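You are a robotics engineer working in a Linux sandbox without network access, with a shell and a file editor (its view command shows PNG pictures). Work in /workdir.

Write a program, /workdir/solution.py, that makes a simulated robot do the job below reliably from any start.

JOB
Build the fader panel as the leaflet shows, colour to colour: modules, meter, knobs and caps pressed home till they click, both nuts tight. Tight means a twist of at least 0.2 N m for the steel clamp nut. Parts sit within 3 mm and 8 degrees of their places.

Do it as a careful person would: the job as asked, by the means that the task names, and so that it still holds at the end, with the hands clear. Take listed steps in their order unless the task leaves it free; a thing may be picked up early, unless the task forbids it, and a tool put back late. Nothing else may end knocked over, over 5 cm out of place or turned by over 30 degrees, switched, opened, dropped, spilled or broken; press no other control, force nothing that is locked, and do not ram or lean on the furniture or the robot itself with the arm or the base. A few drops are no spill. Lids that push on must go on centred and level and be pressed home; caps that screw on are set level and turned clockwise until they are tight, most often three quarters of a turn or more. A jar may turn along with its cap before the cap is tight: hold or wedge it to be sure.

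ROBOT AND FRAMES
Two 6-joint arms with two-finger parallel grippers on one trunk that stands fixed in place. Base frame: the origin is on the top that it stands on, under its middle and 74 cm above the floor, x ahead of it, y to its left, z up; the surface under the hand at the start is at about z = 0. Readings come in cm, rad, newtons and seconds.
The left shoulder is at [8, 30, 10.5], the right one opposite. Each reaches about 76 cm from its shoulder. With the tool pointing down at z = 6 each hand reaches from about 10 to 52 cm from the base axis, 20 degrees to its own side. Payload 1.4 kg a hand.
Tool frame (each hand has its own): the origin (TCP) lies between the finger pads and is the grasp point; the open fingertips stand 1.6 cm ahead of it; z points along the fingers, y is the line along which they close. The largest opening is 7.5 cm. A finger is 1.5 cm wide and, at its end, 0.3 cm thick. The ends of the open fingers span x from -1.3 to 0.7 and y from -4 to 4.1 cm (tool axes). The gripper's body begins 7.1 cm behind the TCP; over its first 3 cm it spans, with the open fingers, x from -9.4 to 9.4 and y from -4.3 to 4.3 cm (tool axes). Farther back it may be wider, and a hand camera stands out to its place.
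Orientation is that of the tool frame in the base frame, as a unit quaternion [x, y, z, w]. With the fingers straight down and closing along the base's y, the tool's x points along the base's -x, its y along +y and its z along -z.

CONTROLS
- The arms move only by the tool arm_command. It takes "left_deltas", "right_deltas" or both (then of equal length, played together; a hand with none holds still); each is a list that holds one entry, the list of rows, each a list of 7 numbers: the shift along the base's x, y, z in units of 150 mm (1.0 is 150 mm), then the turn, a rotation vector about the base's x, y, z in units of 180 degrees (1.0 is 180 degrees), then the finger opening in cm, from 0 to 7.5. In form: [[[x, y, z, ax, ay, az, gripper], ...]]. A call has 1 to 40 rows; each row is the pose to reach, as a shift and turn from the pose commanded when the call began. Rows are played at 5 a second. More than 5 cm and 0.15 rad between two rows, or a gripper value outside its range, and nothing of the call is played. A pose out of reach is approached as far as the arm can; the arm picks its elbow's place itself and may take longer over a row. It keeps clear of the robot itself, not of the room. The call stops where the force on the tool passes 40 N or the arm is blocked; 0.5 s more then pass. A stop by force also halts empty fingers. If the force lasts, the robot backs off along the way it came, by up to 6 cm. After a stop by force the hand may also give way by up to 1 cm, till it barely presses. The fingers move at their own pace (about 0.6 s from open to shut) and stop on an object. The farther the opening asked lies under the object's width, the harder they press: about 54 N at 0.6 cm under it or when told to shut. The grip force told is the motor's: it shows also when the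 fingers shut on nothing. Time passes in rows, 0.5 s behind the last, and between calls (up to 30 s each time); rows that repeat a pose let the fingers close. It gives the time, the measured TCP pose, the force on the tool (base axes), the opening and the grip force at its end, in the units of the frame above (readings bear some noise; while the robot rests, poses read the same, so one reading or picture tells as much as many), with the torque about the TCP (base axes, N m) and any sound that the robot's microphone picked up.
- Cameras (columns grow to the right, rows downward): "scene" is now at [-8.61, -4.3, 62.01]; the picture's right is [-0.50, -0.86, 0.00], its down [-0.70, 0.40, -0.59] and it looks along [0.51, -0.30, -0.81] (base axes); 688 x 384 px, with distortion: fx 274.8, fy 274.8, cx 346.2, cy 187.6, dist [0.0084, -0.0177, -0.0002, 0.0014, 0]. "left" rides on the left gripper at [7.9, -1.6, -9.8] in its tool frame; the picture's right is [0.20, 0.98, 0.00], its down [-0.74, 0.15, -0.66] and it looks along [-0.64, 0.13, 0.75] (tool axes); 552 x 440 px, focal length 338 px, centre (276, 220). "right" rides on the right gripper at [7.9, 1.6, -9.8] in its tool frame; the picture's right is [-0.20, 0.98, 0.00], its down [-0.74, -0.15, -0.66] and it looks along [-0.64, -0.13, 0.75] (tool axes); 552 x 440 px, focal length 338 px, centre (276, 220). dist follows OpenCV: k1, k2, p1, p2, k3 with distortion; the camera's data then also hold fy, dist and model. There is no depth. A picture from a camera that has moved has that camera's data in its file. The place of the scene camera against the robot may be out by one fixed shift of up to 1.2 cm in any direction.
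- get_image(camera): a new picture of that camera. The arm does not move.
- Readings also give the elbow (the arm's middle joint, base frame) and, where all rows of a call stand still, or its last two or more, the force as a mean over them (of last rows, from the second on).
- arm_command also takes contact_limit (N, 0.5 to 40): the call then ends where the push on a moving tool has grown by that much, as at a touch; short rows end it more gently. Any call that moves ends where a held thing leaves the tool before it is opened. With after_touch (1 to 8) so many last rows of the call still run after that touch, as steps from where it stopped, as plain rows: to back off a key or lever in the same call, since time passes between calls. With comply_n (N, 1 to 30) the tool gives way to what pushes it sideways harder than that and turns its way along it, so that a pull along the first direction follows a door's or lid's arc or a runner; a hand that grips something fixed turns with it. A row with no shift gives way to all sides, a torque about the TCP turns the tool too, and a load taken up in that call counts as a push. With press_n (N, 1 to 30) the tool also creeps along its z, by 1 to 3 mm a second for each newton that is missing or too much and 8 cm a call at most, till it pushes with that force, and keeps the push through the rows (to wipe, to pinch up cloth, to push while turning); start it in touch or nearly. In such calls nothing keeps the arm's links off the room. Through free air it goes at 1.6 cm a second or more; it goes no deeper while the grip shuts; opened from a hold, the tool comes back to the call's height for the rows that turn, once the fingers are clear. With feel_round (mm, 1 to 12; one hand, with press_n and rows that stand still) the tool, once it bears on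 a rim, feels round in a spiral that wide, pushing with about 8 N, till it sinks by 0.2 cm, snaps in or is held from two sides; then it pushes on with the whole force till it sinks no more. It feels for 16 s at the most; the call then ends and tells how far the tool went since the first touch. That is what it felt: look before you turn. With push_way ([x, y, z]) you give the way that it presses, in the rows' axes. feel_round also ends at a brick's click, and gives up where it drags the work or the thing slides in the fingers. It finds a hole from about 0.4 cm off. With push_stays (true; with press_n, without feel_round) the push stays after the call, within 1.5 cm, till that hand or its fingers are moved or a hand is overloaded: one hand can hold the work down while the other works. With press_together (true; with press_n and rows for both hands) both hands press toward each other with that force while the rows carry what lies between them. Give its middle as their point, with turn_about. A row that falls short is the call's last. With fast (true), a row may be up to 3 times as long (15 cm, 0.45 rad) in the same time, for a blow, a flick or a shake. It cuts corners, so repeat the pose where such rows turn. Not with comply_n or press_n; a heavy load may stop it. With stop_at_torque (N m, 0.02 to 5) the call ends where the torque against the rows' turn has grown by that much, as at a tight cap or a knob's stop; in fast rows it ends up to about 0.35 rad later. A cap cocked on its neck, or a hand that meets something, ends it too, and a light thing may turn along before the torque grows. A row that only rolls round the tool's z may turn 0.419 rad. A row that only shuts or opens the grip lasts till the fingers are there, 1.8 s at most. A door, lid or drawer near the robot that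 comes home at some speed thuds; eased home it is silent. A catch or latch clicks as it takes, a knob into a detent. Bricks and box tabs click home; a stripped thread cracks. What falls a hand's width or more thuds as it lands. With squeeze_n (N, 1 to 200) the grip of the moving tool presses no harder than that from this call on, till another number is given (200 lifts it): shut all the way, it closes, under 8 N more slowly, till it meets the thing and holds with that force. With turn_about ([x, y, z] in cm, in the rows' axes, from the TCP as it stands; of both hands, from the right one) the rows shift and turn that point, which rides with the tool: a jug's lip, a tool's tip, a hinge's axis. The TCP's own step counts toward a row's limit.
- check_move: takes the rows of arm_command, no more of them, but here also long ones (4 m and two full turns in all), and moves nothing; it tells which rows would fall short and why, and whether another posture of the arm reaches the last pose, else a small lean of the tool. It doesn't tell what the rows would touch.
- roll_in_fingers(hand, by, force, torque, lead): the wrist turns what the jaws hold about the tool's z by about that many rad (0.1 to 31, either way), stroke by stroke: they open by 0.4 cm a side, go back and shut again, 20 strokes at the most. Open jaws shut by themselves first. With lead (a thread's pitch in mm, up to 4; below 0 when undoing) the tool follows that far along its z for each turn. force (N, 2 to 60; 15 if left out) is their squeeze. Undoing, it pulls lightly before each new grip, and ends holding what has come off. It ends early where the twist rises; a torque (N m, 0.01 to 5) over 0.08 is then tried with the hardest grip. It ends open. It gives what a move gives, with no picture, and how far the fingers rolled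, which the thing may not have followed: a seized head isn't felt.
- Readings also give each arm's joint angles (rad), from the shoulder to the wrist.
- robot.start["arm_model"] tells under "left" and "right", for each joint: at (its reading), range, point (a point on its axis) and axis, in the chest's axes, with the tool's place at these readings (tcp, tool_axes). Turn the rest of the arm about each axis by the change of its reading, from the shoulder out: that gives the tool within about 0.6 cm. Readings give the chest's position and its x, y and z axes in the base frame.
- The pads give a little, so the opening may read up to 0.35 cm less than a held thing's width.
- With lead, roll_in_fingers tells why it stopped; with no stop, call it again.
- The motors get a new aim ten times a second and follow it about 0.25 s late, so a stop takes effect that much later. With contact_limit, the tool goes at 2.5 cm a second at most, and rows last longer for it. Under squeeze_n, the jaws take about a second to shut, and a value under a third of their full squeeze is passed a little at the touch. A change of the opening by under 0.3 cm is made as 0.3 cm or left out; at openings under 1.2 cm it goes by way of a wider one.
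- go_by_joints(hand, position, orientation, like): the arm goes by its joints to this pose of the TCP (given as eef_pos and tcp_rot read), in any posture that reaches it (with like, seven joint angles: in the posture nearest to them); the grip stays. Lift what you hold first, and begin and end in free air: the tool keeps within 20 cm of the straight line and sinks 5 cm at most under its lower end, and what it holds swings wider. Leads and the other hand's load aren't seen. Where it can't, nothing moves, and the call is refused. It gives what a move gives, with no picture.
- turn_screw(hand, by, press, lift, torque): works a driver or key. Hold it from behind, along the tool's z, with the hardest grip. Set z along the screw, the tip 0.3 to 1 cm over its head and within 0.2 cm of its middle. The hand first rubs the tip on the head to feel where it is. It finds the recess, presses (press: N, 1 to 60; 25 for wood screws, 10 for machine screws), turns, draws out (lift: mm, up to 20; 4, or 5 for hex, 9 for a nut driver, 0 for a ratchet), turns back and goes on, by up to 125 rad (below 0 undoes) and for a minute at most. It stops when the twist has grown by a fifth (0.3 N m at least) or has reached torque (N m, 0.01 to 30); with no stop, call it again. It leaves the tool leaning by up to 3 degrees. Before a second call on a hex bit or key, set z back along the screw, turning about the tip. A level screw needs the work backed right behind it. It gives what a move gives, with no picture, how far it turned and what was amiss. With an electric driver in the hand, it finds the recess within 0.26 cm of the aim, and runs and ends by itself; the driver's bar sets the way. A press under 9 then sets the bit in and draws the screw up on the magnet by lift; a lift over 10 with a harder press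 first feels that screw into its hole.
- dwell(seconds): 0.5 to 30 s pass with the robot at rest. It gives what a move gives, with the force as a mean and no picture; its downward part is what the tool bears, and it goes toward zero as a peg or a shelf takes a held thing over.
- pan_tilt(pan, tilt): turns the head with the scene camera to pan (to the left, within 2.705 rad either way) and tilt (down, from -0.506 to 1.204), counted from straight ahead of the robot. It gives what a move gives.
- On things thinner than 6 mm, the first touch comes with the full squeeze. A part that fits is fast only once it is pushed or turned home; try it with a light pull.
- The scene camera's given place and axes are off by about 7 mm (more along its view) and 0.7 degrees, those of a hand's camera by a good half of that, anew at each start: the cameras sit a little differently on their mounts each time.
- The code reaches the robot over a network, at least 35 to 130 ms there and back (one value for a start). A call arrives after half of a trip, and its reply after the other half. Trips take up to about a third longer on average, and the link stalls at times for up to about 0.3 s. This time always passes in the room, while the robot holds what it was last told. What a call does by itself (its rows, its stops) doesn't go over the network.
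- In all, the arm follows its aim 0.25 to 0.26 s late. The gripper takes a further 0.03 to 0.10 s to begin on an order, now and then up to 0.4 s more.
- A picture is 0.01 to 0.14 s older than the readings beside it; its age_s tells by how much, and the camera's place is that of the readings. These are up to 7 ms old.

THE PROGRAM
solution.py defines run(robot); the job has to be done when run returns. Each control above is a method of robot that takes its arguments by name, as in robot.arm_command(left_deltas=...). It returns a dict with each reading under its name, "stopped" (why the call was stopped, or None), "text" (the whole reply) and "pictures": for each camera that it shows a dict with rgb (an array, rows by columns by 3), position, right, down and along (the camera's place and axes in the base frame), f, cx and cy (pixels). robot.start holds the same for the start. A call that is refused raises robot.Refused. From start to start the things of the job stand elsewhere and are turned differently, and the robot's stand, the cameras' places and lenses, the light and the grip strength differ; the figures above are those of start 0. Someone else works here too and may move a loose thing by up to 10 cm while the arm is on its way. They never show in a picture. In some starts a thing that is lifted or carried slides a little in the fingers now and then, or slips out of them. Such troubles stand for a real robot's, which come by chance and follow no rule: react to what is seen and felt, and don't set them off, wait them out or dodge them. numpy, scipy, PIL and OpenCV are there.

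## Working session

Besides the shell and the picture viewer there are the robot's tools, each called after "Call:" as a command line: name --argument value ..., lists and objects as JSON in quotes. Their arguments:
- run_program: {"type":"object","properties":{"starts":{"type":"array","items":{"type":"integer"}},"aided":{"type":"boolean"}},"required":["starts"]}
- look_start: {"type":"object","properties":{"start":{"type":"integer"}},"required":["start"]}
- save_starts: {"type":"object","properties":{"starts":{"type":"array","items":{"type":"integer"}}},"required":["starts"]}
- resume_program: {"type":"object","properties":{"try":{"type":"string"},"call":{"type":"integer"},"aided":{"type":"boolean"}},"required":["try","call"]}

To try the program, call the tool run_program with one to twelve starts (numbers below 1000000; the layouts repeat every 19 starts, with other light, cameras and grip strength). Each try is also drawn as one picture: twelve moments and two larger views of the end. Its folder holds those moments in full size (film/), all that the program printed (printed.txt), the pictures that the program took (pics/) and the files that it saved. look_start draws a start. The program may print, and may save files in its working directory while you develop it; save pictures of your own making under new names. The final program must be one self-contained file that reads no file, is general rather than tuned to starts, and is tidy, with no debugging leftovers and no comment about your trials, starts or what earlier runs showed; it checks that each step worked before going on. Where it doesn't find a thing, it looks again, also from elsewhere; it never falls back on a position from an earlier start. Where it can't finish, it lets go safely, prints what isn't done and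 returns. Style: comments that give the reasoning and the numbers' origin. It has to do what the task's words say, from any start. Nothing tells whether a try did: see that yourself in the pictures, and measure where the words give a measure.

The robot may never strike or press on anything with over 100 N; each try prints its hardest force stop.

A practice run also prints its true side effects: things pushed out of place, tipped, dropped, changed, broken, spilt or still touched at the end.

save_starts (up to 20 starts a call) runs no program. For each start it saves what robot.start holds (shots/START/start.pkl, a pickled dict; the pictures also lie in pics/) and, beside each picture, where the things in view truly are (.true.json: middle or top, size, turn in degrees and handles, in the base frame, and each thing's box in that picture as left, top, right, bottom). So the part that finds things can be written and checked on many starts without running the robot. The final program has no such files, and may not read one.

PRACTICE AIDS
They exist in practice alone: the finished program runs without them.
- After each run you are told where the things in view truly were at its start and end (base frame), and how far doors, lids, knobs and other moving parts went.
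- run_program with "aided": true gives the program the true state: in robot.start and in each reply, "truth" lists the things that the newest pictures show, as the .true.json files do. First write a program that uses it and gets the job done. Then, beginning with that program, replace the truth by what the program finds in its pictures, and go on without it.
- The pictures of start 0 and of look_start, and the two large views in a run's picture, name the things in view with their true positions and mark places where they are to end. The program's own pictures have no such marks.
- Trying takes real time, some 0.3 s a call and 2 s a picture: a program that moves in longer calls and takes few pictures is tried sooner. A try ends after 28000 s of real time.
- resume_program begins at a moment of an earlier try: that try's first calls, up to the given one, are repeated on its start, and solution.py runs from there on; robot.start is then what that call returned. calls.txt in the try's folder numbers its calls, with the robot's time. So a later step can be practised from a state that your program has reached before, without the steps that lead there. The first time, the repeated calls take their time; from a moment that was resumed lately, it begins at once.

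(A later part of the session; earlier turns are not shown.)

```bash
cd /workdir; f(){ awk -v a=$2 -v b=$3 '$1>=a && $1<=b' runs/$1/dev.txt | grep -v "  look \| aim " | cut -c1-190; echo ----; }; f 044_start1 520 633; f 044_start3 1516 1607; f 044_start1 807 905
```

```text
520 775s  confirm yellow knob 0.93 54 [-0.02  0.03  0.12] [-0.18 -0.12 -0.07]
520 775s ===== blue knob cpu 73
520 775s   truth [([16.4, -24.7, 0.9], {'size': [1.6, 1.6, 1.7], 'yaw': 40.0, 'tilt': 0})]
520 775s  plan blue knob [ 15.64 -23.59   0.76] 0 0.14 True ('right', True, 1.2, 6, 2.7)
523 785s   truth [([16.4, -24.7, 0.9], {'size': [1.6, 1.6, 1.7], 'yaw': 40.0, 'tilt': 0})]
523 785s  plan blue knob [ 15.64 -23.61   0.77] 0 0.11 True ('right', True, 0.9, 6, 2.7)
528 791s  at pick [-0.02 -0.03 -0.01] [-0.6 -1.   0.4]
529 792s  gripped 1.48 1.6
533 798s    ! arm_command None ['heard: thud']
533 798s DROP blue knob [ 24.55 -18.13  12.93]
534 798s TROUBLE the blue knob has left the fingers
534 798s  inspect [ 24.59 -18.21   4.74]
537 802s  inspect [  9.33 -22.69   1.5 ]
542 818s   truth [([10.5, -23.8, 0.8], {'size': [1.6, 1.6, 1.7], 'yaw': 83.0, 'tilt': 90})]
542 818s  plan blue knob [  9.67 -22.67   0.79] 90 0.08 False ('left', False, 31.0, 12, 2.7)
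543 825s    ! arm_command None ['left hand out of reach, approached as far as the arm can: row 20 (row 20: the arm would meet the other arm; short by 1.2 cm and 0.017 rad)']
543 825s   fell short [-0.03 -0.07 -0.   -0.   -0.   -0.03]
545 829s    ! arm_command None ["left hand out of reach, approached as far as the arm can: row 16 (row 16: the arm would meet the robot's body; short by 0.3 cm and 0.017 rad)"]
546 829s   truth [([10.5, -23.8, 0.8], {'size': [1.6, 1.6, 1.7], 'yaw': 83.0, 'tilt': 90})]
546 829s  plan blue knob [  9.67 -22.72   0.82] 90 0.09 False ('left', False, 31.6, 25, 3.2)
551 839s   truth [([10.5, -23.8, 0.8], {'size': [1.6, 1.6, 1.7], 'yaw': 83.0, 'tilt': 90})]
551 839s  plan blue knob [  9.7  -22.7    0.79] 90 0.1 True ('right', False, 30.4, 17, 3.2)
554 854s    ! arm_command None ["right hand out of reach, approached as far as the arm can: row 22 (row 22: the arm would meet the robot's body; short by 0.7 cm and 0.017 rad)"]
555 854s   truth [([10.5, -23.8, 0.8], {'size': [1.6, 1.6, 1.7], 'yaw': 83.0, 'tilt': 90})]
555 854s  plan blue knob [  9.67 -22.7    0.84] 90 0.15 True ('left', False, 31.2, 25, 3.2)
562 870s   truth [([10.5, -23.8, 0.8], {'size': [1.6, 1.6, 1.7], 'yaw': 83.0, 'tilt': 90})]
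562 870s  plan blue knob [  9.73 -22.87   0.95] 90 0.15 True ('left', False, 30.5, 25, 3.2)
563 874s    ! arm_command None ["left hand out of reach, approached as far as the arm can: row 2 (row 2: the arm would meet the robot's body; short by 0.5 cm and 0.0 rad)"]
567 877s  at pick [ 0.02 -0.05  0.11] [ 0.7 -4.8  3.1]
568 878s  gripped 0.0 1.6
571 881s TROUBLE the fingers didn't get the blue knob as planned
571 881s  inspect [  9.73 -22.87   0.95]
576 890s   truth [([10.4, -24.2, 0.8], {'size': [1.6, 1.6, 1.7], 'yaw': 89.0, 'tilt': 90})]
576 890s  plan blue knob [  9.6  -23.05   0.79] 90 0.1 False ('left', False, 34.2, 25, 3.09804101094029)
577 898s    ! arm_command None ['left hand out of reach, approached as far as the arm can: row 28 (row 28: the arm would meet the other arm; short by 0.4 cm and 0.0 rad)']
578 898s   truth [([10.4, -24.2, 0.8], {'size': [1.6, 1.6, 1.7], 'yaw': 89.0, 'tilt': 90})]
578 898s  plan blue knob [  9.5  -23.2    0.88] 90 0.14 False ('left', False, 34.6, 25, 2.3)
582 908s   truth [([10.4, -24.2, 0.8], {'size': [1.6, 1.6, 1.7], 'yaw': 89.0, 'tilt': 90})]
582 908s  plan blue knob [  9.64 -23.08   0.79] 90 0.14 True ('left', False, 33.7, 25, 2.7)
583 918s    ! arm_command None ['left hand out of reach, approached as far as the arm can: row 35 (row 35: the arm would meet the other arm; short by 0.5 cm and 0.0 rad)']
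584 918s   truth [([10.4, -24.2, 0.8], {'size': [1.6, 1.6, 1.7], 'yaw': 89.0, 'tilt': 90})]
584 918s  plan blue knob [  9.53 -23.05   0.86] 90 0.08 True ('left', False, 34.5, 25, 2.3)
586 920s    ! arm_command None ["left hand out of reach, approached as far as the arm can: row 1 (row 1: the arm would meet the robot's body; short by 0.7 cm and 0.017 rad)"]
588 922s    ! arm_command None ["left hand out of reach, approached as far as the arm can: row 1 (row 1: the arm would meet the robot's body; short by 1.2 cm and 0.0 rad)"]
590 923s    ! arm_command None ["left hand out of reach, approached as far as the arm can: row 1 (row 1: the arm would meet the robot's body; short by 1.2 cm and 0.017 rad)"]
592 925s    ! arm_command None ["left hand out of reach, approached as far as the arm can: row 1 (row 1: the arm would meet the robot's body; short by 1.3 cm and 0.017 rad)"]
592 925s  at pick [0.69 0.42 4.03] [0.4 0.  1. ]
595 928s TROUBLE the fingers didn't get the blue knob as planned
595 928s  inspect [  9.53 -23.05   0.86]
598 935s   truth [([10.4, -24.2, 0.8], {'size': [1.6, 1.6, 1.7], 'yaw': 89.0, 'tilt': 90})]
598 935s  plan blue knob [  9.6  -23.     0.79] 90 0.08 False ('left', False, 35.4, 25, 3.09804101094029)
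599 942s    ! arm_command None ['left hand out of reach, approached as far as the arm can: row 25 (row 25: the arm would meet the other arm; short by 0.3 cm and 0.0 rad)']
600 942s   truth [([10.4, -24.2, 0.8], {'size': [1.6, 1.6, 1.7], 'yaw': 89.0, 'tilt': 90})]
600 942s  plan blue knob [  9.44 -23.04   0.88] 90 0.11 False None
604 952s   truth [([10.4, -24.2, 0.8], {'size': [1.6, 1.6, 1.7], 'yaw': 89.0, 'tilt': 90})]
604 952s  plan blue knob [  9.64 -23.08   0.79] 90 0.12 True ('left', False, 34.8, 25, 2.7)
605 961s    ! arm_command None ['left hand out of reach, approached as far as the arm can: row 34 (row 34: the arm would meet the other arm; short by 0.5 cm and 0.0 rad)']
606 961s   truth [([10.4, -24.2, 0.8], {'size': [1.6, 1.6, 1.7], 'yaw': 89.0, 'tilt': 90})]
606 961s  plan blue knob [  9.55 -23.07   0.84] 90 0.11 True ('left', False, 35.8, 25, 2.3)
608 964s    ! arm_command None ["left hand out of reach, approached as far as the arm can: row 1 (row 1: the arm would meet the robot's body; short by 1.2 cm and 0.035 rad)"]
610 966s    ! arm_command None ["left hand out of reach, approached as far as the arm can: row 1 (row 1: the arm would meet the robot's body; short by 1.5 cm and 0.017 rad)"]
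612 968s    ! arm_command None ["left hand out of reach, approached as far as the arm can: row 1 (row 1: the arm would meet the robot's body; short by 1.3 cm and 0.017 rad)"]
614 969s    ! arm_command None ["left hand out of reach, approached as far as the arm can: row 1 (row 1: the arm would meet the robot's body; short by 1.7 cm and 0.017 rad)"]
614 969s  at pick [0.57 0.84 4.01] [0.4 0.2 0.8]
617 972s TROUBLE the fingers didn't get the blue knob as planned
617 972s  inspect [  9.55 -23.07   0.84]
620 980s   truth [([10.4, -24.2, 0.8], {'size': [1.6, 1.6, 1.7], 'yaw': 89.0, 'tilt': 90})]
620 980s  plan blue knob [  9.58 -23.02   0.79] 90 0.12 False ('left', False, 35.7, 25, 2.7)
621 989s    ! arm_command None ['left hand out of reach, approached as far as the arm can: row 29 (row 29: the arm would meet the other arm; short by 0.7 cm and 0.0 rad)']
622 989s   truth [([10.4, -24.2, 0.8], {'size': [1.6, 1.6, 1.7], 'yaw': 89.0, 'tilt': 90})]
622 989s  plan blue knob [  9.54 -23.04   0.84] 90 0.11 True ('left', False, 37.3, 25, 2.3)
624 992s    ! arm_command None ["left hand out of reach, approached as far as the arm can: row 1 (row 1: the arm would meet the robot's body; short by 0.4 cm and 0.0 rad)"]
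626 993s    ! arm_command None ["left hand out of reach, approached as far as the arm can: row 1 (row 1: the arm would meet the robot's body; short by 2.2 cm and 0.017 rad)"]
628 995s    ! arm_command None ["left hand out of reach, approached as far as the arm can: row 1 (row 1: the arm would meet the robot's body; short by 2.0 cm and 0.017 rad)"]
630 996s    ! arm_command None ["left hand out of reach, approached as far as the arm can: row 1 (row 1: the arm would meet the robot's body; short by 2.0 cm and 0.017 rad)"]
630 996s  at pick [0.41 1.31 3.5 ] [-1.   2.2 -0.3]
633 999s TROUBLE the fingers didn't get the blue knob as planned
633 999s FAILED blue knob [([10.4, -24.2, 0.8], {'size': [1.6, 1.6, 1.7], 'yaw': 89.0, 'tilt': 90})]
633 999s ===== after failure cpu 101
633 999s ===== green knob cpu 101
633 999s   truth [([44.1, 8.7, 1.9], {'size': [1.6, 1.6, 1.7], 'yaw': 101.0, 'tilt': 0})]
633 999s  plan green knob [43.65  9.6   1.76] 0 0.1 True ('right', True, 2.0, 18, 3.2)
----
1516 2477s DROP green keycap [ 22.41 -24.8   13.08]
1517 2478s TROUBLE the green keycap has left the fingers
1517 2478s  inspect [ 22.43 -24.85   4.74]
1520 2482s  inspect [ 22.43 -24.85   4.74]
1523 2490s  inspect [ 22.43 -24.85   4.74]
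1526 2498s  inspect [  7.28 -16.89   1.5 ]
1529 2509s   truth [([7.1, -15.8, 0.6], {'size': [1.9, 1.9, 1.1], 'yaw': 0.0, 'tilt': 0})]
1529 2509s  plan green keycap [  6.42 -16.02   0.59] 0 0.04 True ('right', True, 2.9, 12, 3.5)
1530 2513s    ! arm_command None ["right hand out of reach, approached as far as the arm can: row 18 (row 18: the arm would meet the robot's body; short by 0.9 cm and 0.0 rad)"]
1531 2513s   truth [([7.1, -15.8, 0.6], {'size': [1.9, 1.9, 1.1], 'yaw': 0.0, 'tilt': 0})]
1531 2513s  plan green keycap [  6.38 -16.08   0.56] 0 0.05 True ('right', True, 2.9, 12, 3.5)
1534 2518s   truth [([7.1, -15.8, 0.6], {'size': [1.9, 1.9, 1.1], 'yaw': 0.0, 'tilt': 0})]
1534 2518s  plan green keycap [  6.41 -16.05   0.59] 0 0.04 True ('right', True, 2.9, 12, 3.5)
1535 2520s    ! arm_command None ["right hand out of reach, approached as far as the arm can: row 4 (row 4: the arm would meet the robot's body; short by 1.3 cm and 0.0 rad)"]
1537 2522s    ! arm_command None ["right hand out of reach, approached as far as the arm can: row 1 (row 1: the arm would meet the robot's body; short by 1.2 cm and 0.0 rad)"]
1539 2523s    ! arm_command None ["right hand out of reach, approached as far as the arm can: row 1 (row 1: the arm would meet the robot's body; short by 1.1 cm and 0.017 rad)"]
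1541 2525s    ! arm_command None ["right hand out of reach, approached as far as the arm can: row 1 (row 1: the arm would meet the robot's body; short by 1.0 cm and 0.017 rad)"]
1541 2525s  at pick [0.04 0.15 1.04] [0.3 1.  1.3]
1545 2529s TROUBLE the fingers didn't get the green keycap as planned
1545 2529s  inspect [  6.41 -16.05   0.59]
1551 2538s   truth [([7.1, -15.8, 0.6], {'size': [1.9, 1.9, 1.1], 'yaw': 0.0, 'tilt': 0})]
1551 2538s  plan green keycap [  6.42 -16.04   0.59] 0 0.07 True ('right', True, 4.3, 18, 3.5)
1555 2549s   truth [([7.1, -15.8, 0.6], {'size': [1.9, 1.9, 1.1], 'yaw': 0.0, 'tilt': 0})]
1555 2549s  plan green keycap [  6.47 -16.11   0.54] 0 0.03 True ('right', True, 4.4, 24, 3.5)
1556 2551s    ! arm_command None ["right hand out of reach, approached as far as the arm can: row 2 (row 2: the arm would meet the robot's body; short by 1.5 cm and 0.07 rad)"]
1558 2552s    ! arm_command None ["right hand out of reach, approached as far as the arm can: row 1 (row 1: the arm would meet the robot's body; short by 3.0 cm and 0.07 rad)"]
1560 2554s    ! arm_command None ["right hand out of reach, approached as far as the arm can: row 1 (row 1: the arm would meet the robot's body; short by 2.7 cm and 0.07 rad)"]
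1562 2555s    ! arm_command None ["right hand out of reach, approached as far as the arm can: row 1 (row 1: the arm would meet the robot's body; short by 2.9 cm and 0.07 rad)"]
1562 2555s  at pick [-1.32 -0.11  2.44] [-0.1 -0.1  1.5]
1566 2559s TROUBLE the fingers didn't get the green keycap as planned
1566 2559s  inspect [  6.47 -16.11   0.54]
1570 2566s   truth [([7.1, -15.8, 0.6], {'size': [1.9, 1.9, 1.1], 'yaw': 0.0, 'tilt': 0})]
1570 2566s  plan green keycap [  6.41 -16.05   0.6 ] 0 0.1 True ('right', True, 5.2, 12, 3.5)
1571 2575s    ! arm_command None ["right hand out of reach, approached as far as the arm can: row 40 (row 40: the arm would meet the robot's body; short by 0.9 cm and 0.0 rad)"]
1572 2575s   truth [([7.1, -15.8, 0.6], {'size': [1.9, 1.9, 1.1], 'yaw': 0.0, 'tilt': 0})]
1572 2575s  plan green keycap [  6.4  -16.05   0.59] 0 0.04 True ('right', True, 4.6, 12, 3.5)
1575 2580s   truth [([7.1, -15.8, 0.6], {'size': [1.9, 1.9, 1.1], 'yaw': 0.0, 'tilt': 0})]
1575 2580s  plan green keycap [  6.41 -16.05   0.57] 0 0.04 True ('right', True, 4.8, 12, 3.5)
1576 2582s    ! arm_command None ["right hand out of reach, approached as far as the arm can: row 4 (row 4: the arm would meet the robot's body; short by 1.3 cm and 0.0 rad)"]
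1578 2584s    ! arm_command None ["right hand out of reach, approached as far as the arm can: row 1 (row 1: the arm would meet the robot's body; short by 0.9 cm and 0.017 rad)"]
1580 2585s    ! arm_command None ["right hand out of reach, approached as far as the arm can: row 1 (row 1: the arm would meet the robot's body; short by 0.9 cm and 0.017 rad)"]
1582 2587s    ! arm_command None ["right hand out of reach, approached as far as the arm can: row 1 (row 1: the arm would meet the robot's body; short by 1.0 cm and 0.017 rad)"]
1582 2587s  at pick [-0.09  0.41  0.88] [-0.2  1.9  1.6]
1586 2591s TROUBLE the fingers didn't get the green keycap as planned
1586 2591s  inspect [  6.41 -16.05   0.57]
1591 2599s   truth [([7.1, -15.8, 0.6], {'size': [1.9, 1.9, 1.1], 'yaw': 0.0, 'tilt': 0})]
1591 2599s  plan green keycap [  6.45 -16.03   0.59] 0 0.05 True ('right', True, 5.8, 18, 3.5)
1592 2608s    ! arm_command None ["right hand out of reach, approached as far as the arm can: row 40 (row 40: the arm would meet the robot's body; short by 0.7 cm and 0.0 rad)"]
1592 2608s   fell short [ 0.   -0.01 -0.07  0.09 -0.01  0.01]
1595 2613s   truth [([7.1, -15.8, 0.6], {'size': [1.9, 1.9, 1.1], 'yaw': 0.0, 'tilt': 0})]
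1595 2613s  plan green keycap [  6.51 -16.12   0.58] 0 0.03 True ('right', True, 6.1, 18, 3.5)
1596 2614s    ! arm_command None ["right hand out of reach, approached as far as the arm can: row 2 (row 2: the arm would meet the robot's body; short by 0.5 cm and 0.0 rad)"]
1598 2615s    ! arm_command None ["right hand out of reach, approached as far as the arm can: row 1 (row 1: the arm would meet the robot's body; short by 2.8 cm and 0.017 rad)"]
1600 2617s    ! arm_command None ["right hand out of reach, approached as far as the arm can: row 1 (row 1: the arm would meet the robot's body; short by 2.4 cm and 0.017 rad)"]
1602 2618s    ! arm_command None ["right hand out of reach, approached as far as the arm can: row 1 (row 1: the arm would meet the robot's body; short by 2.2 cm and 0.035 rad)"]
1602 2618s  at pick [-1.03  0.21  1.88] [-1.7 -0.4  1.3]
1607 2624s TROUBLE the fingers didn't get the green keycap as planned
1607 2624s FAILED green keycap [([7.1, -15.8, 0.6], {'size': [1.9, 1.9, 1.1], 'yaw': 0.0, 'tilt': 0})]
1607 2624s ===== after failure cpu 278
----
807 1336s   truth [([51.4, -15.9, 0.9], {'size': [1.6, 1.6, 1.7], 'yaw': 32.0, 'tilt': 180})]
807 1336s TROUBLE the green knob is nowhere to be seen
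807 1336s TROUBLE given up
807 1336s TROUBLE given up
807 1336s TROUBLE given up
807 1336s FAILED green knob [([51.4, -15.9, 0.9], {'size': [1.6, 1.6, 1.7], 'yaw': 32.0, 'tilt': 180})]
807 1336s ===== after failure cpu 122
807 1336s ===== red fader cap cpu 122
807 1336s   truth [([4.3, 7.9, 0.7], {'size': [1.4, 2.4, 1.3], 'yaw': 131.0, 'tilt': 0})]
807 1336s  plan red fader cap [3.77 9.08 0.63] 0 0.03 True ('left', True, 3.8, 13, 4.0)
810 1345s   truth [([4.3, 7.9, 0.7], {'size': [1.4, 2.4, 1.3], 'yaw': 131.0, 'tilt': 0})]
810 1345s  plan red fader cap [3.79 8.98 0.65] 0 0.02 True ('left', True, 4.0, 17, 4.0)
814 1350s  at pick [-0.   -0.03 -0.07] [-0.2  1.4  0.3]
815 1350s  gripped 2.44 2.4
819 1356s    ! arm_command None ['heard: thud']
819 1356s DROP red fader cap [13.54  0.19 14.24]
820 1357s TROUBLE the red fader cap has left the fingers
820 1357s  inspect [13.58  0.56  1.  ]
823 1362s   truth [([6.4, 5.6, 0.7], {'size': [1.4, 2.4, 1.3], 'yaw': 128.0, 'tilt': 0})]
823 1362s  plan red fader cap [5.87 6.8  0.71] 0 0.03 True ('left', True, 4.0, 24, 2.5)
828 1374s   truth [([6.4, 5.6, 0.7], {'size': [1.4, 2.4, 1.3], 'yaw': 128.0, 'tilt': 0})]
828 1374s  plan red fader cap [5.89 6.7  0.59] 0 0.02 True ('left', True, 3.7, 24, 2.5)
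833 1380s  at pick [-0.14  0.27 -0.06] [0.2 2.8 2.2]
834 1380s  gripped 1.25 1.4
842 1397s    refit 0.45
842 1397s TROUBLE the red fader cap has shifted in the fingers
845 1407s  lay down at [13.96  7.59  0.89] 13 2.3
852 1414s   truth [([13.9, 7.5, 1.2], {'size': [1.4, 2.4, 1.3], 'yaw': 141.0, 'tilt': 90})]
852 1414s  plan red fader cap [13.35  8.62  1.21] 90 0.09 False ('right', False, 8.4, 36, 3.9299912752907247)
857 1433s   truth [([13.9, 7.5, 1.2], {'size': [1.4, 2.4, 1.3], 'yaw': 141.0, 'tilt': 90})]
857 1433s  plan red fader cap [13.44  8.66  1.18] 90 0.11 True ('right', False, 8.1, 36, 3.9299912752907247)
861 1442s  at pick [ 0.   -0.02  0.  ] [-0.4 -0.9 -0.5]
862 1443s  gripped 1.75 1.4
867 1448s TROUBLE the fingers didn't get the red fader cap as planned
867 1448s  inspect [13.44  8.66  1.18]
871 1458s   truth [([14.0, 7.5, 1.2], {'size': [1.4, 2.4, 1.3], 'yaw': 141.0, 'tilt': 90})]
871 1458s  plan red fader cap [13.41  8.59  1.14] 90 0.12 False ('right', False, 9.5, 36, 3.9299912752907247)
874 1472s   truth [([14.0, 7.5, 1.2], {'size': [1.4, 2.4, 1.3], 'yaw': 141.0, 'tilt': 90})]
874 1472s  plan red fader cap [13.43  8.65  1.12] 90 0.13 True ('right', False, 9.3, 36, 3.9299912752907247)
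877 1480s  at pick [-0.03 -0.02 -0.02] [0.66 0.01 1.47]
878 1482s  gripped 1.74 1.4
882 1486s TROUBLE the fingers didn't get the red fader cap as planned
882 1486s  inspect [13.43  8.65  1.12]
885 1495s   truth [([13.9, 7.5, 1.2], {'size': [1.4, 2.4, 1.3], 'yaw': 141.0, 'tilt': 90})]
885 1495s  plan red fader cap [13.37  8.66  1.12] 90 0.12 False ('left', False, 9.7, 36, 3.9299912752907247)
890 1514s   truth [([13.9, 7.5, 1.2], {'size': [1.4, 2.4, 1.3], 'yaw': 141.0, 'tilt': 90})]
890 1514s  plan red fader cap [13.36  8.73  1.17] 90 0.09 False ('left', False, 9.5, 30, 3.9299912752907247)
895 1527s   truth [([13.9, 7.5, 1.2], {'size': [1.4, 2.4, 1.3], 'yaw': 141.0, 'tilt': 90})]
895 1527s  plan red fader cap [13.28  8.62  1.2 ] 90 0.1 True ('left', False, 9.7, 30, 3.9299912752907247)
898 1539s   truth [([13.9, 7.5, 1.2], {'size': [1.4, 2.4, 1.3], 'yaw': 141.0, 'tilt': 90})]
898 1539s  plan red fader cap [13.39  8.74  1.22] 90 0.08 True ('left', False, 9.5, 30, 3.9299912752907247)
901 1547s  at pick [ 0.02  0.03 -0.03] [ 1.3 -0.2 -0.1]
902 1548s  gripped 1.76 1.4
905 1551s TROUBLE the fingers didn't get the red fader cap as planned
905 1551s FAILED red fader cap [([14.0, 7.5, 1.2], {'size': [1.4, 2.4, 1.3], 'yaw': 142.0, 'tilt': 90})]
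905 1551s ===== after failure cpu 165
905 1551s ===== yellow fader cap cpu 165
905 1551s   truth [([49.9, -54.3, 1.7], {'size': [1.4, 2.4, 1.3], 'yaw': -28.0, 'tilt': 0})]
905 1551s  plan yellow fader cap [ 49.2  -53.64   1.63] 0 0.06 True ('right', True, 2.4, 18, 4.0)
----
```

```bash
cd /workdir; cat src/d_arm.py | sed -n 150,389p
```

```text
        if state is None:
            J = np.c_[np.zeros((6, 24)), -np.eye(6)]
            return inverse(self.mount) @ place, J, spread(inverse(self.mount), 0.06, 0.25 * DEG)
        q, side = state
        back = inverse(self.tool(q, side) @ self.mount)
        joints = -adjoint(back @ self.base) @ self.chain.jacobian(q + self.slack(q, side), np.zeros(3))
        J = np.c_[joints, -adjoint(back), joints * self.chain.weight_torque(q), -joints * side, -np.eye(6)]
        # The readings come in steps of 0.1 degrees.
        scatter = joints @ joints.T * (0.06 * DEG) ** 2 + spread(np.eye(4), 0.02, 0.03 * DEG)
        return back @ place, J, scatter

    def prior(self, state, place):
        T, J, scatter = self.expect(state, place)
        return T, J @ self.covariance @ J.T + scatter

    def learn(self, state, place, fit):
        """Adds a sighting of a thing whose place is known, and solves for all of them anew."""
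        self.sightings.append((state, place, fit.T, np.linalg.inv(fit.information + 1e-3 * np.eye(6))))
        del self.sightings[12:-40]
        for _ in range(3 if len(self.sightings) < 8 else 1):
            H, g = np.diag(self.SPREAD ** -2), (self.USUAL - self.value) / self.SPREAD ** 2
            for state, place, seen, blur in self.sightings:
                T, J, scatter = self.expect(state, place)
                miss, W = six_of(seen @ inverse(T)), np.linalg.inv(scatter + blur)
                if seen is not fit.T:
                    W = W / max(1.0, miss @ W @ miss / 20)
                H, g = H + J.T @ W @ J, g + J.T @ W @ miss
            self.covariance = np.linalg.inv(H)
            self.value = self.value + self.covariance @ g


class Arm:
    """Drives one arm by its joints.

    A joint follows its command (aim) only when that leads it by more than its friction
    allows, so every move is commanded that much farther. The lead that each joint needs,
    backwards and forwards, is learnt from where the moves end.
    """

    DRAG = np.array([0.007, 0.016, 0.012, 0.009, 0.012, 0.009])  # rad, from step responses
    STIFFNESS = np.array([80, 85, 75, 7, 7, 7.0])  # N m per rad, from pressing on the console
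    SLIP = 0.0025  # rad: scatter of the place where a joint sticks again
    STEP = np.array([4.6, 0.14])  # a row may go 5 cm and 0.15 rad
    SUBSETS = np.array(list(itertools.product((0, 1), repeat=6)), bool)[1:]

    def __init__(self, robot, hand):
        self.robot, self.hand = robot, hand
        self.chain = Chain(robot.start, hand)
        self.model = Calibration(self.chain, hand)
        self.q, self.side = self.joints_in(robot.start), np.zeros(6)
        self.aim, self.aim_known = self.q.copy(), False
        self.leads = np.array([-self.DRAG, self.DRAG])
        self.grip, self.parked, self.load = OPEN, False, None
        self.clicks = 0
        self.read(robot.start)

    def joints_in(self, reply):
        return np.array(reply[self.hand + "_joint angles"])[Chain.MOVING]

    @property
    def lash(self):
        return np.maximum(self.model.value[Calibration.LASH], 2e-4)

    @property
    def state(self):
        return self.q.copy(), self.side.copy()

    @property
    def here(self):
        """The joint readings that stand for the present pose, backlash taken out."""
        return self.q - self.lash * self.side

    @property
    def tool(self):
        return self.model.tool(self.q, self.side)

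    def moved_to(self, q):
        self.side = np.clip(self.side + (q - self.q) / self.lash, -1, 1)
        self.q = q

    def read(self, reply):
        self.reply = reply
        self.moved_to(self.joints_in(reply))
        self.opening = reply[self.hand + "_opening"]
        self.force = np.array(reply.get(self.hand + "_mean force", reply[self.hand + "_wrist_force"]))  # DEV
        self.clicks += any(word in str(reply.get("heard")) for word in ("snap", "click"))
        return reply

    def relax(self):
        """Takes all push off the joints. It commands them outright, while rows only tell changes."""
        aim = self.chain.within(self.q + self.leads.mean(axis=0), 0.01)
        T = self.chain.forward(aim)
        try:
            self.read(self.robot.go_by_joints(hand=self.hand, position=T[:3, 3].tolist(),
                                              orientation=Rotation.from_matrix(T[:3, :3]).as_quat().tolist(),
                                              like=np.insert(aim, 2, 0.0).tolist()))
            self.aim, self.aim_known = aim, not self.reply["stopped"]
        except self.robot.Refused:
            # So near its own body, the arm has to leave by rows from the command that it has.
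            pass

    def rows(self, aims):
        origin = self.chain.forward(self.aim)
        return {self.hand + "_deltas": [[np.r_[gap(origin, self.chain.forward(aim)) / np.repeat([15, np.pi], 3),
                                               self.grip].tolist() for aim in aims]]}

    def spaced(self, last, path, rows=1.0):
        """The path with points put in between, so that no step is longer than that many rows may be."""
        steps = []
        for q in path:
            n, size = 0, 1.0
            while size >= 1:
                n = max(n + 1, int(n * size))
                between = [last + (q - last) * k / n for k in range(n + 1)]
                poses = [self.chain.forward(point) for point in between]
                size = max((np.linalg.norm(gap(A, B).reshape(2, 3), axis=1) / (rows * self.STEP)).max()
                           for A, B in zip(poses, poses[1:]))
            steps, last = steps + between[1:], q
        return steps

    def rest(self):
        """Waits until the arm has stopped swinging, which may take more than a second."""
        for _ in range(5):
            before = self.q
            self.read(self.robot.dwell(seconds=0.5))
            say('    rest', np.rint((self.q - before) * 1000)) if np.abs(self.q - before).max() > 0.015 else 0  # DEV
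            if np.abs(self.q - before).max() < 0.008:
                return

    def command(self, aims, free=True, **options):
        """Plays joint commands as rows. free tells that the tool touches nothing at the end."""
        steps, before = self.spaced(self.aim, aims, 3 if options.get("fast") else 1), self.q
        for first in range(0, len(steps), 40):
            part = steps[first:first + 40]
            reply = self.robot.arm_command(**self.rows(part), **options)
            if not reply["stopped"]:
                for aim in part[:-1]:
                    self.moved_to(np.clip(self.q, aim - self.leads[1], aim - self.leads[0]))
            self.aim = part[-1].copy()
            self.read(reply)
            # A stop or a row that falls short sets the command back to where the arm is.
            if reply["stopped"] or "out of reach" in reply["text"] or free and np.abs(self.aim - self.q).max() > 0.09:
                self.aim, self.aim_known = self.q.copy(), False
                return reply
        if free and np.abs(self.q - before).max() > 0.1:
            self.rest()
        if free and self.aim_known:
            lead = self.aim - self.q
            for way, sign in enumerate((-1, 1)):
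                # A joint that slid shows its lead; one that should have shows that it needs more.
                shown = ((np.abs(self.q - before) > 0.003) & (sign * self.side > 0.5) & (sign * lead > 0)
                         | (sign * (lead - self.leads[way]) > 0))
                change = np.clip(lead - self.leads[way], -0.008, 0.008)
                self.leads[way] = np.clip(self.leads[way] + 0.5 * shown * change, -3 * self.DRAG, 3 * self.DRAG)
        return reply

    def leading(self, path):
        """The commands with which the joints pass along a path of readings."""
        aims, last, aim = [], self.here, self.q + self.leads.mean(axis=0)
        for q in path:
            moves = np.abs(q - last) > 0.001
            aim = np.where(moves, q + np.where(q > last, self.leads[1] + self.lash, self.leads[0] - self.lash), aim)
            last = np.where(moves, q, last)
            aims.append(aim)
        return aims

    def follow(self, path, **options):
        if not self.aim_known:
            self.relax()
        return self.command(self.leading(path), **options)

    def cruise(self, legs):
        """Follows paths one after the other. The soft arm swings about once a second,
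        and rows that are averaged over that time hardly set it off."""
        rows, last = [], self.here
        for leg in filter(len, legs):
            steps = [last] * 4 + self.spaced(last, leg, 0.95) + [leg[-1]] * 4
            rows, last = rows + [np.mean(steps[k:k + 5], axis=0) for k in range(len(steps) - 4)], leg[-1]
        self.follow(rows)

    def reaches(self, T, margin=0.05):
        """The readings for a pose, if no joint comes nearer than margin to its end."""
        q = self.model.readings(T)
        return None if q is None or self.chain.leeway(q) < margin else q

    def line(self, goal, step=1.5, origin=None):
        """The readings along the straight line to a pose; None if it leaves the arm's reach."""
        origin = self.tool if origin is None else origin
        way = gap(origin, goal)
        n = int(max(np.linalg.norm(way[:3]) / step, np.linalg.norm(way[3:]) / 0.1)) + 1
        path = [self.reaches(nudged(origin, way * k / n), 0.015) for k in range(1, n + 1)]
        return None if any(q is None for q in path) else path

    def settle(self, goal, shift=0.1, twist=1.0 * DEG, point=np.zeros(3), tries=6):
        """Small corrections until a point of the tool is near its goal; both bounds may be per axis."""
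        q = self.model.readings(goal)
        bounds = np.r_[np.broadcast_to(shift, 3), np.broadcast_to(twist, 3)]
        J = self.chain.jacobian(q, apply(self.chain.forward(q), point)) / bounds[:, None]
        for _ in range(tries):
            miss = J @ (q - self.here)
            if miss @ miss < 1:
                return
            # Each joint that is moved adds its scatter, so only those move that are worth it.
            best, step = miss @ miss, None
            for joints in self.SUBSETS:
                A = J[:, joints]
                change = np.linalg.solve(A.T @ A + np.eye(joints.sum()) / 0.05 ** 2, A.T @ miss)
                cost = ((miss - A @ change) ** 2).sum() + (A ** 2).sum() * self.SLIP ** 2
                if cost < best and np.abs(change).min() > 0.0011:
                    best, step = cost, np.eye(6)[:, joints] @ change
            if step is None:
                return
            self.follow([self.here + step])

    def lowered(self, q, point, depth):
        """Readings with a point of the tool that much lower, by the shoulder alone.

        That joint is level with the work, and while the others stick they add no scatter.
        """
        return q + np.eye(6)[1] * depth / -self.chain.jacobian(q, apply(self.chain.forward(q), point))[2, 1]

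    def pushing(self, q, point, force, twist=0.0):
        """The command with which a point of the tool, which is at the readings q, pushes down (N)
        and twists clockwise (N m)."""
        J = self.chain.jacobian(q, apply(self.chain.forward(q), point))
        torque = -force * J[2] / 100 - twist * J[5]
        drag = np.clip(torque / self.STIFFNESS, -self.DRAG, self.DRAG)
        return self.chain.within(q + self.leads.mean(axis=0) + drag + torque / self.STIFFNESS, 0.01)

    def set_grip(self, opening, **options):
        self.grip = float(np.clip(opening, 0, OPEN))
        return self.command([self.aim], free=False, **options)

    def picture(self):
        picture = Picture(self.robot.get_image(camera=self.hand)["pictures"][self.hand], self.hand)
        picture.state = self.state
        picture.camera = self.tool @ self.model.mount
        back = inverse(self.model.mount)
        picture.blockers = [solid.moved(back) for solid in gripper_solids(self.opening)]
        return picture
```

```bash
cd /workdir; cat src/e_space.py; sed -n 1,150p src/d_arm.py
```

```text
from d_arm import *

# ---------------------------------------------------------------------------
# What is in the hand's way, and ways round it.
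# ---------------------------------------------------------------------------

# Bounds of x and y in the console's frame: of the table as far as the arms reach, and of the parts board.
TABLE = (-38.5, 30, -72, 65)
BOARD = (-11.6, 20.4, -43.2, 37.2)
CLOTH = np.array([(12.5, -69.5), (14, -62.5), (5.3, -51), (-3, -50.5), (-8, -52.5), (-8.5, -59.5), (-3, -69)])


def inside(bounds, points):
    x, y, _ = np.moveaxis(points, -1, 0)
    return (x > bounds[0]) & (x < bounds[1]) & (y > bounds[2]) & (y < bounds[3])


def post_solid(x, y, radius, z0, z1):
    angle = np.arange(8) * np.pi / 4
    return Solid([(x + 1.04 * radius * np.cos(a), y + 1.04 * radius * np.sin(a), z) for a in angle for z in (z0, z1)])


def room_solids(console, leaflet, base=np.eye(4)):
    """Table, board, leaflet, walls and a heap of cloth as the cameras show them round the console,
    the last three with a little to spare; then the robot's own mast and feet.
    leaflet holds the y bounds of that, in the console's frame."""
    lean = 28 * np.tan(20 * DEG)
    room = [box_solid((BOARD[0], BOARD[2], -5), (BOARD[1], BOARD[3], MAT)),
            Solid([(x, y, z) for y in leaflet for x, z in ((22.0, 0), (40, 0), (22.0 + lean, 28), (40, 28))]),
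            box_solid((42, -100, 0), (60, 100, 90)), box_solid((-60, 65, 0), (60, 90, 90)),
            Solid([(*(share * corner + (1 - share) * CLOTH.mean(axis=0)), z)
                   for corner in CLOTH for share, z in ((1, 0), (1, 5), (0.75, 9))])]
    robot = [post_solid(0, 0, radius, 0, top) for radius, top in ((5.5, 6), (3.8, 11), (2.8, 70))]
    for y in (30, -30):
        robot += [box_solid((2.5, y - 10.2, 0), (9.8, y + 10.2, 0.5)), post_solid(6.2, y, 3.8, 0, 13)]
    table = box_solid((-100, -150, -9), (150, 150, 0))
    return [table] + [s.moved(console) for s in room] + [s.moved(base) for s in robot]


@functools.lru_cache(maxsize=32)
def hand_points(opening):
    """Points on the hand (tool frame), and how much room to leave round each."""
    fingers = []
    for z in (TIP, 1.0, 0.5, 0.0, -0.7, -1.4, -2.5, -3.7, -5.0, -6.5):
        far = np.interp(z, (-6.5, -5.0, -3.7, TIP), (-9.2, -8.2, -5.3, -0.54))
        thick = np.interp(z, (-5.1, -1.4, TIP), (2.4, 0.74, 0.28))
        for share in np.linspace(0, 1, min(6, int((0.73 - far) / 0.7) + 2)):
            x, out = 0.73 + share * (far - 0.73), thick + share * (0.28 - thick)
            fingers += [(x, side * (opening / 2 + y), z) for side in (1, -1) for y in (0, out)]
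    # The body's size is given for its first 3 cm; the wrist behind it is off the tool's axis.
    body = [(x, y, -7.1) for x in np.linspace(-9.4, 9.4, 9) for y in np.linspace(-4.3, 4.3, 5)]
    body += [(x, y, -11.5) for x in np.linspace(-9.4, 9.4, 5) for y in (-4.3, 0, 4.3)]
    body += [(x, y, z) for x in (-8.4, -4.4, -0.4) for y in (-4, 0, 4) for z in (-16, -21)]
    return np.array(fingers + body), np.r_[np.zeros(len(fingers)), np.full(len(body), 0.3)]


# The robot keeps a hand off its own body, going by its readings. These spheres on the right hand
# (x, y, z, radius) and the capsules in guard_room match check_move's answers to about 0.5 cm.
FINGER_SPHERES = np.array([(0.3, 0.4, 2.6, 0), (-1.6, 0.5, 0.6, 0.8), (0.4, 0.3, 0.1, 1.2), (0.1, 1.1, -3.9, 1.7),
                           (-0.1, 1.9, -6.4, 1.7), (-2.7, 0.3, -1.7, 1.6), (-4.1, 0.5, -3.6, 2.0),
                           (-3.5, 2.6, -6.9, 1.1), (-6.9, 0.5, -6.3, 3.0)])  # y counts from the pad
HAND_SPHERES = np.array([(-11.2, 6.6, -10, 1.5), (-11.2, -6.6, -10, 1.5), (-0.3, 4, -8.1, 1.2), (-0.3, -4, -8.1, 1.2),
                         (-11.1, 1.8, -11.5, 1.7), (8.2, 2.1, -8, 1.6), (10.5, 1.4, -8.9, 0.2), (8.4, 1.8, -11.1, 2.3),
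                         (3.9, 0.9, -13.2, 2.9), (-6, 0.6, -10.4, 4.2)])


def guard_room(chain, q, opening):
    """How far the hand is from where that guard stops it, at these readings or at each of many."""
    T, axes, (foot, shoulder, elbow, *_) = chain.frames(np.nan_to_num(q))
    finger = FINGER_SPHERES + (0, opening / 2, 0, 0)
    spheres = np.r_[finger, finger * (1, -1, 1, 1), HAND_SPHERES * (1, -np.sign(chain.foot[1]), 1, 1)]
    centres = np.moveaxis(spheres[:, :3] @ np.swapaxes(T[..., :3, :3], -1, -2) + T[..., None, :3, 3], -2, 0)
    foot, outward, up = foot * (1, 1, 0), unit((shoulder - foot) * (1, 1, 0)), unit(elbow - shoulder)
    other = chain.foot * (1, -1, 0)
    # (one end, the way to the other, radius): the mast and its drum; both feet; the other arm,
    # which is parked upright; this arm's shoulder and upper arm
    capsules = [(np.zeros(3), 70 * EZ, 0.3), (np.zeros(3), 4 * EZ, 4.6),
                *((at + (1.5, -8.3, z), 16.6 * EY, 1.7) for at in (foot, other) for z in (0.5, 2, 3.5, 5)),
                (other + 10.6 * EZ, 25 * EZ, 3.0),
                (foot + 10.6 * EZ - outward, 3 * outward, 4.1),
                (shoulder + 1.8 * up - 2.6 * np.cross(np.cross(EZ, outward), up), 24 * up, 4.8)]
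    room = np.inf
    for end, along, radius in capsules:
        share = np.clip(((centres - end) * along).sum(-1) / (along * along).sum(-1), 0, 1)
        distance = np.linalg.norm(centres - end - share[..., None] * along, axis=-1)
        room = np.minimum(room, (distance.T - spheres[:, 3]).min(axis=-1) - radius)
    return room


class Obstacles:
    """Solids gathered for quick tests of many points."""

    def __init__(self, solids):
        self.solids = list(solids)
        self.low = np.array([s.corners.min(axis=0) for s in self.solids])
        self.high = np.array([s.corners.max(axis=0) for s in self.solids])

    def clearance(self, points, pad=0.0, most=3.0):
        """The least distance of the points from the solids, or most if it is more than that."""
        near = ((self.low < points.max(axis=0) + most) & (self.high > points.min(axis=0) - most)).all(axis=1)
        solids = [s for s, is_near in zip(self.solids, near) if is_near]
        if not solids:
            return most
        planes = np.concatenate([s.planes for s in solids])
        first = np.cumsum([0] + [len(s.planes) for s in solids[:-1]])
        distance = np.maximum.reduceat(planes[:, :3] @ points.T + planes[:, 3:], first)
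        return min(most, float((distance - pad).min()))

    def room(self, arm, q, opening, load=np.zeros((0, 3))):
        """The clearance of hand, load (points in the tool's frame), elbow and forearm at these readings."""
        points, pad = hand_points(round(opening, 1))
        joints = apply(arm.model.base, arm.chain.frames(q)[2][2:4])
        forearm = joints[0] + np.linspace(0, 1, 4)[:, None] * (joints[1] - joints[0])
        return min(self.clearance(apply(arm.model.tool(q), np.r_[points, load]), np.r_[pad, np.zeros(len(load))]),
                   self.clearance(forearm, 4.5, 8.0), guard_room(arm.chain, q, opening))

    def admit(self, T, opening, margin):
        """Whether the hand fits in at T, also if it is off sideways by margin."""
        points, pad = hand_points(round(opening, 1))
        points = apply(T, points) + margin * np.array([EX, EY, -EX, -EY])[:, None]
        return self.clearance(points.reshape(-1, 3), np.tile(pad, 4), 0.5) > 0.1


def arm_solids(arm):
    """An arm as boxes, for the other one to keep away from and to know what it hides."""
    joints = arm.chain.frames(arm.q)[2]
    cube = np.array(list(itertools.product((-4, 4), repeat=3)))
    ends = [joints[1], joints[2], joints[3], apply(arm.tool, (-4.4, 0, -14))]
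    links = [Solid(np.r_[a + cube, b + cube]) for a, b in zip(ends, ends[1:])]
    return links + [Solid(apply(arm.tool, hand_points(round(arm.opening, 1))[0])[::3])]


def raised(arm, q, height, way=EZ):
    """Readings with the TCP moved that far up, or along another way. The fingers lean outward
    as far as is needed to keep the wrist off its end and the elbow from stretching."""
    T = shifted(arm.model.tool(q), height * way)
    outward = unit((T[:3, 3] - arm.chain.foot) * (1, 1, 0))
    poses = pose(T[:3, 3], rotation(np.outer(np.arange(0, 50, 0.5) * DEG, np.cross(outward, EZ))) @ T[:3, :3])
    readings = np.nan_to_num(arm.model.rough_readings(poses))
    good = ((readings[:, 3] < arm.chain.range[3, 1] - 0.05) & (readings[:, 2] > min(q[2] - 0.02, 0.5))
            & (arm.chain.overbend(readings) < arm.chain.overbend(q) + 0.01) & (np.abs(readings - q).max(axis=1) < 0.7))
    return arm.chain.within(arm.model.readings(poses[np.argmax(good)]), 0.04) if good.any() else q


SLANTS = EZ + rotation(np.outer(np.arange(8) * np.pi / 4, EZ))[:, 0]


def way_out(arm, q, room):
    """Readings that lead up from q in steps of 2 cm, at a slant where that gives more room."""
    path = [q]
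    for _ in range(6):
        def merit(step):
            return -np.inf if step is path[-1] else min(room(step), 2.5)

        step = raised(arm, path[-1], 2)
        if merit(step) < 2.2:
            slanted = max((raised(arm, path[-1], 2, way) for way in SLANTS), key=merit)
            step = slanted if merit(slanted) > merit(step) + 0.3 else step
        path.append(step)
    return path


def plan_way(arm, goal, opening, solids, shunned, least=0):
    """Three paths of readings that lead to the goal (readings): up, across by the joints, and down.

    The fingers end with that opening. The way across also keeps out of the shunned solids.
    Up and down are at least that many steps long. None if no free way is found.
    """
    near, everything = Obstacles(solids), Obstacles(solids + shunned)
    load = arm.load.points if arm.load else np.zeros((0, 3))

    def room(q):
        return everything.room(arm, q, max(arm.opening, opening), load)

    def free(a, b, margin):
        n = int(np.abs(b - a) @ (45, 35, 30, 22, 22, 14) / 2.5) + 1
        order = np.argsort(np.abs(np.arange(n + 1) - n / 2))
        return all(room(a + (b - a) * k / n) >= margin for k in order)

    rise = way_out(arm, arm.here, lambda q: near.room(arm, q, arm.opening, load))
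    fall = way_out(arm, goal, lambda q: near.room(arm, q, arm.opening if arm.load else opening, load))
    rooms, random = [[room(q) for q in path] for path in (rise, fall)], np.random.default_rng(least)
    for margin in (2.0, 1.0, 0.3):
        for up, down in sorted(itertools.product(range(least, 7), repeat=2), key=sum):
            if min(rooms[0][up], rooms[1][down]) < margin:
                continue
            start, end = rise[up], fall[down]
            vias = [arm.chain.within((start + end) / 2 + random.normal(size=6) * (0.3, 0.3, 0.3, 0.2, 0.2, 0.6), 0.05)
                    for _ in range(30 if min(up, down) >= 3 and abs(up - down) in (0, 3) else 0)]
            across = [end] if free(start, end, margin) else next(
                ([via, via, end] for via in vias if free(start, via, margin) and free(via, end, margin)), None)
            if across:
                return rise[1:up + 1], across, fall[:down][::-1]
    return None


DOWN = np.diag([-1.0, 1.0, -1.0])  # the tool's axes with the fingers down and the camera looking along +x


def tool_pose(position, yaw=0.0, tilt=0.0):
    """Fingers down, the camera looking towards yaw; a tilt swings the fingertips that way."""
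    return pose(position, rotation(yaw * EZ) @ rotation(-tilt * EY) @ DOWN)


def turned(R, count):
    """A rotation, turned about the vertical in count equal steps."""
    return rotation(np.outer(np.arange(count) * 2 * np.pi / count, EZ)) @ R
from c_models import *
from base import say  # DEV

# ---------------------------------------------------------------------------
# An arm: where it truly is, and how to get it to a pose in spite of friction.
# ---------------------------------------------------------------------------

OPEN = 7.5
TIP = 1.48  # the fingertips' place along the tool's z, from touching the console


class Chain:
    """The arm's joints, from robot.start["arm_model"]."""

    MOVING = [0, 1, 3, 4, 5, 6]  # the third of the seven readings is a dummy

    def __init__(self, start, hand):
        model = start["arm_model"][hand]
        chest = pose(start["chest position"], np.array(start["chest axes"]).T)
        self.at, self.range = (np.array(model[k])[self.MOVING] for k in ("at", "range"))
        self.points = apply(chest, np.array(model["point"])[self.MOVING])
        self.axes = unit(np.array(model["axis"])[self.MOVING] @ chest[:3, :3].T)
        axes = Rotation.from_matrix(np.array(model["tool_axes"]).T).as_matrix()
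        self.tool = chest @ pose(model["tcp"], axes)
        # With these readings the upper arm stands upright and the rest points along +x.
        self.square = np.array([0, 0, np.pi / 2, 0, np.pi / 2, 0])
        tool, axes, points = self.frames(self.square)
        self.sign = np.sign([axes[0, 2], axes[1, 1], axes[2, 1], axes[3, 1], axes[4, 2], axes[5, 0]])
        self.foot = points[0]
        wrist = np.array([points[4, 0], points[0, 1], points[5, 2]])
        self.wrist_in_tool = apply(inverse(tool), wrist)
        self.tool_axes = tool[:3, :3]
        # The arm's plane as complex numbers: outward + 1j * upward.
        plane = [complex(p[0] - self.foot[0], p[2]) for p in (*points[1:4], wrist)]
        self.shoulder, self.links = plane[0], np.diff(plane)

    def frames(self, q):
        """The tool's pose, and each joint's axis and a point on it; q may be an array of readings."""
        R, t = np.eye(3), np.zeros(3)
        axes, points = np.empty((2, 6, *np.shape(q)[:-1], 3))
        for j, angle in enumerate((np.asarray(q) - self.at).T):
            axes[j], points[j] = R @ self.axes[j], R @ self.points[j] + t
            R = R @ rotation(np.multiply.outer(angle, self.axes[j]))
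            t = points[j] - R @ self.points[j]
        return pose(t, R) @ self.tool, axes, points

    def forward(self, q):
        return self.frames(q)[0]

    def jacobian(self, q, point=None):
        """Shift of a point (the TCP if none is given) and turn, per rad of each joint."""
        T, axes, points = self.frames(q)
        return np.r_[np.cross(axes, (T[:3, 3] if point is None else point) - points).T, axes.T]

    def solve(self, T):
        """Joint angles (elbow up) for a tool pose or an array of them; NaN where the arm is too short."""
        x, y, z = np.moveaxis(T[..., :3, :3] @ self.wrist_in_tool + T[..., :3, 3] - self.foot * (1, 1, 0), -1, 0)
        heading = np.arctan2(y, x)
        R = np.moveaxis(T[..., :3, :3] @ self.tool_axes.T, (-2, -1), (0, 1))
        out = np.cos(heading) * R[0] + np.sin(heading) * R[1]
        across = np.cos(heading) * R[1] - np.sin(heading) * R[0]
        pitch = np.arctan2(-R[2, 0], out[0])
        swing = np.arcsin(np.clip(across[0], -1, 1))
        roll = np.arctan2(-across[2], across[1])
        upper, fore, hand = self.links
        span = np.hypot(x, y) + 1j * z - self.shoulder - hand * np.exp(-1j * pitch)
        bend = (abs(span) ** 2 - abs(upper) ** 2 - abs(fore) ** 2) / (2 * abs(upper) * abs(fore))
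        elbow = np.arccos(np.clip(bend, -1, 1)) + np.angle(fore / upper)
        lift = np.angle((upper + fore * np.exp(-1j * elbow)) / span)
        angles = np.stack([heading, lift, elbow, wrap(pitch - lift - elbow), swing, roll], axis=-1)
        return np.where(np.abs(bend)[..., None] < 1, self.square + self.sign * angles, np.nan)

    def leeway(self, q):
        """How near (rad) the joints come to their ends; below 0 where they can't get there."""
        return np.nan_to_num(np.minimum(q - self.range[:, 0], self.range[:, 1] - q).min(axis=-1), nan=-1)

    def overbend(self, q):
        """How far (rad) the wrist may fall short of these readings. With the elbow nearly straight,
        a centimetre of error in the arm's place brings it to its stop up to 0.2 rad early."""
        return np.maximum(q[..., 3] - self.range[3, 1] + 0.3 * np.maximum(1.25 - q[..., 2], 0), 0)

    def within(self, q, margin):
        return np.clip(q, self.range[:, 0] + margin, self.range[:, 1] - margin)

    def weight_torque(self, q):
        """Rough torque (N m) of the arm's own weight on each joint; it only scales the sag."""
        T, axes, p = self.frames(q)
        centres = np.array([(p[1] + p[2]) / 2, (p[2] + p[3]) / 2, p[3], p[4], apply(T, -11 * EZ)])
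        weights = np.triu(np.tile([13.7, 9.8, 4.4, 3.9, 8.8], (6, 1)), -1)
        levers = weights @ centres - weights.sum(1)[:, None] * p
        return (axes[:, 1] * levers[:, 0] - axes[:, 0] * levers[:, 1]) / 100


class Calibration:
    """What lies between the joint readings and the true poses of tool and camera.

    A state is (readings, the side of its backlash that each joint is on).
    """

    ZERO, FOOT, SAG, LASH, MOUNT = (slice(k, k + 6) for k in range(0, 30, 6))
    # Usual values and their spread. The task gives 2 to 6 degrees for the tool and about
    # 4 mm for the camera; sag (rad per N m) and backlash are from pictures of the console.
    USUAL = np.r_[np.zeros(12), np.array([0, 0, 0, 0.4, 0.7, 0]) * DEG,
                  np.array([0.15, 0.04, 0.02, 0.05, 0.08, 0.09]) * DEG, np.zeros(6)]
    SPREAD = np.r_[np.array([1.5, 1.5, 1.5, 2.5, 2.5, 2.5]) * DEG, 1.3, 1.3, 0.6, np.array([0.25, 0.25, 0.8]) * DEG,
                   np.array([0.001, 0.05, 0.08, 0.3, 0.3, 0.1]) * DEG, np.full(6, 0.05 * DEG),
                   np.full(3, 0.3), np.full(3, 0.3 * DEG)]
    # The right camera in its tool frame; the left one is its mirror image.
    RIGHT_MOUNT = small_pose(np.array([7.87, 1.623, -9.853, -0.5154, -0.6319, 1.6895]))

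    def __init__(self, chain, hand):
        self.chain = chain
        self.design = self.RIGHT_MOUNT
        if hand == "left":
            self.design = np.diag([1, -1, 1, 1]) @ self.design @ np.diag([-1, 1, 1, 1])
        self.value, self.covariance = self.USUAL.copy(), np.diag(self.SPREAD ** 2)
        self.sightings = []
        self.drift = np.eye(4)  # what the last picture showed beyond the model; it holds only near there

    @property
    def mount(self):
        return self.design @ small_pose(self.value[self.MOUNT])

    def slack(self, q, side):
        """True joint angles less their readings."""
        v = self.value
        return v[self.ZERO] + v[self.SAG] * self.chain.weight_torque(q) - v[self.LASH] * side

    @property
    def base(self):
        return self.drift @ small_pose(self.value[self.FOOT])

    def tool(self, q, side=0.0):
        return self.base @ self.chain.forward(q + self.slack(q, side))

    def rough_readings(self, poses):
        """The joint readings for many poses at once, the sag left out."""
        return self.chain.solve(inverse(self.base) @ poses) - self.value[self.ZERO]

    def readings(self, T):
        """The joint readings with which the tool truly is at T, or None."""
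        q = self.rough_readings(T)
        return None if np.isnan(q[0]) else q - self.value[self.SAG] * self.chain.weight_torque(q)

    def expect(self, state, place):
        """A thing's pose in the camera, its change with each parameter, and its scatter.

        A state of None stands for a thing that is at that place in the tool's frame.
        """
        if state is None:
```

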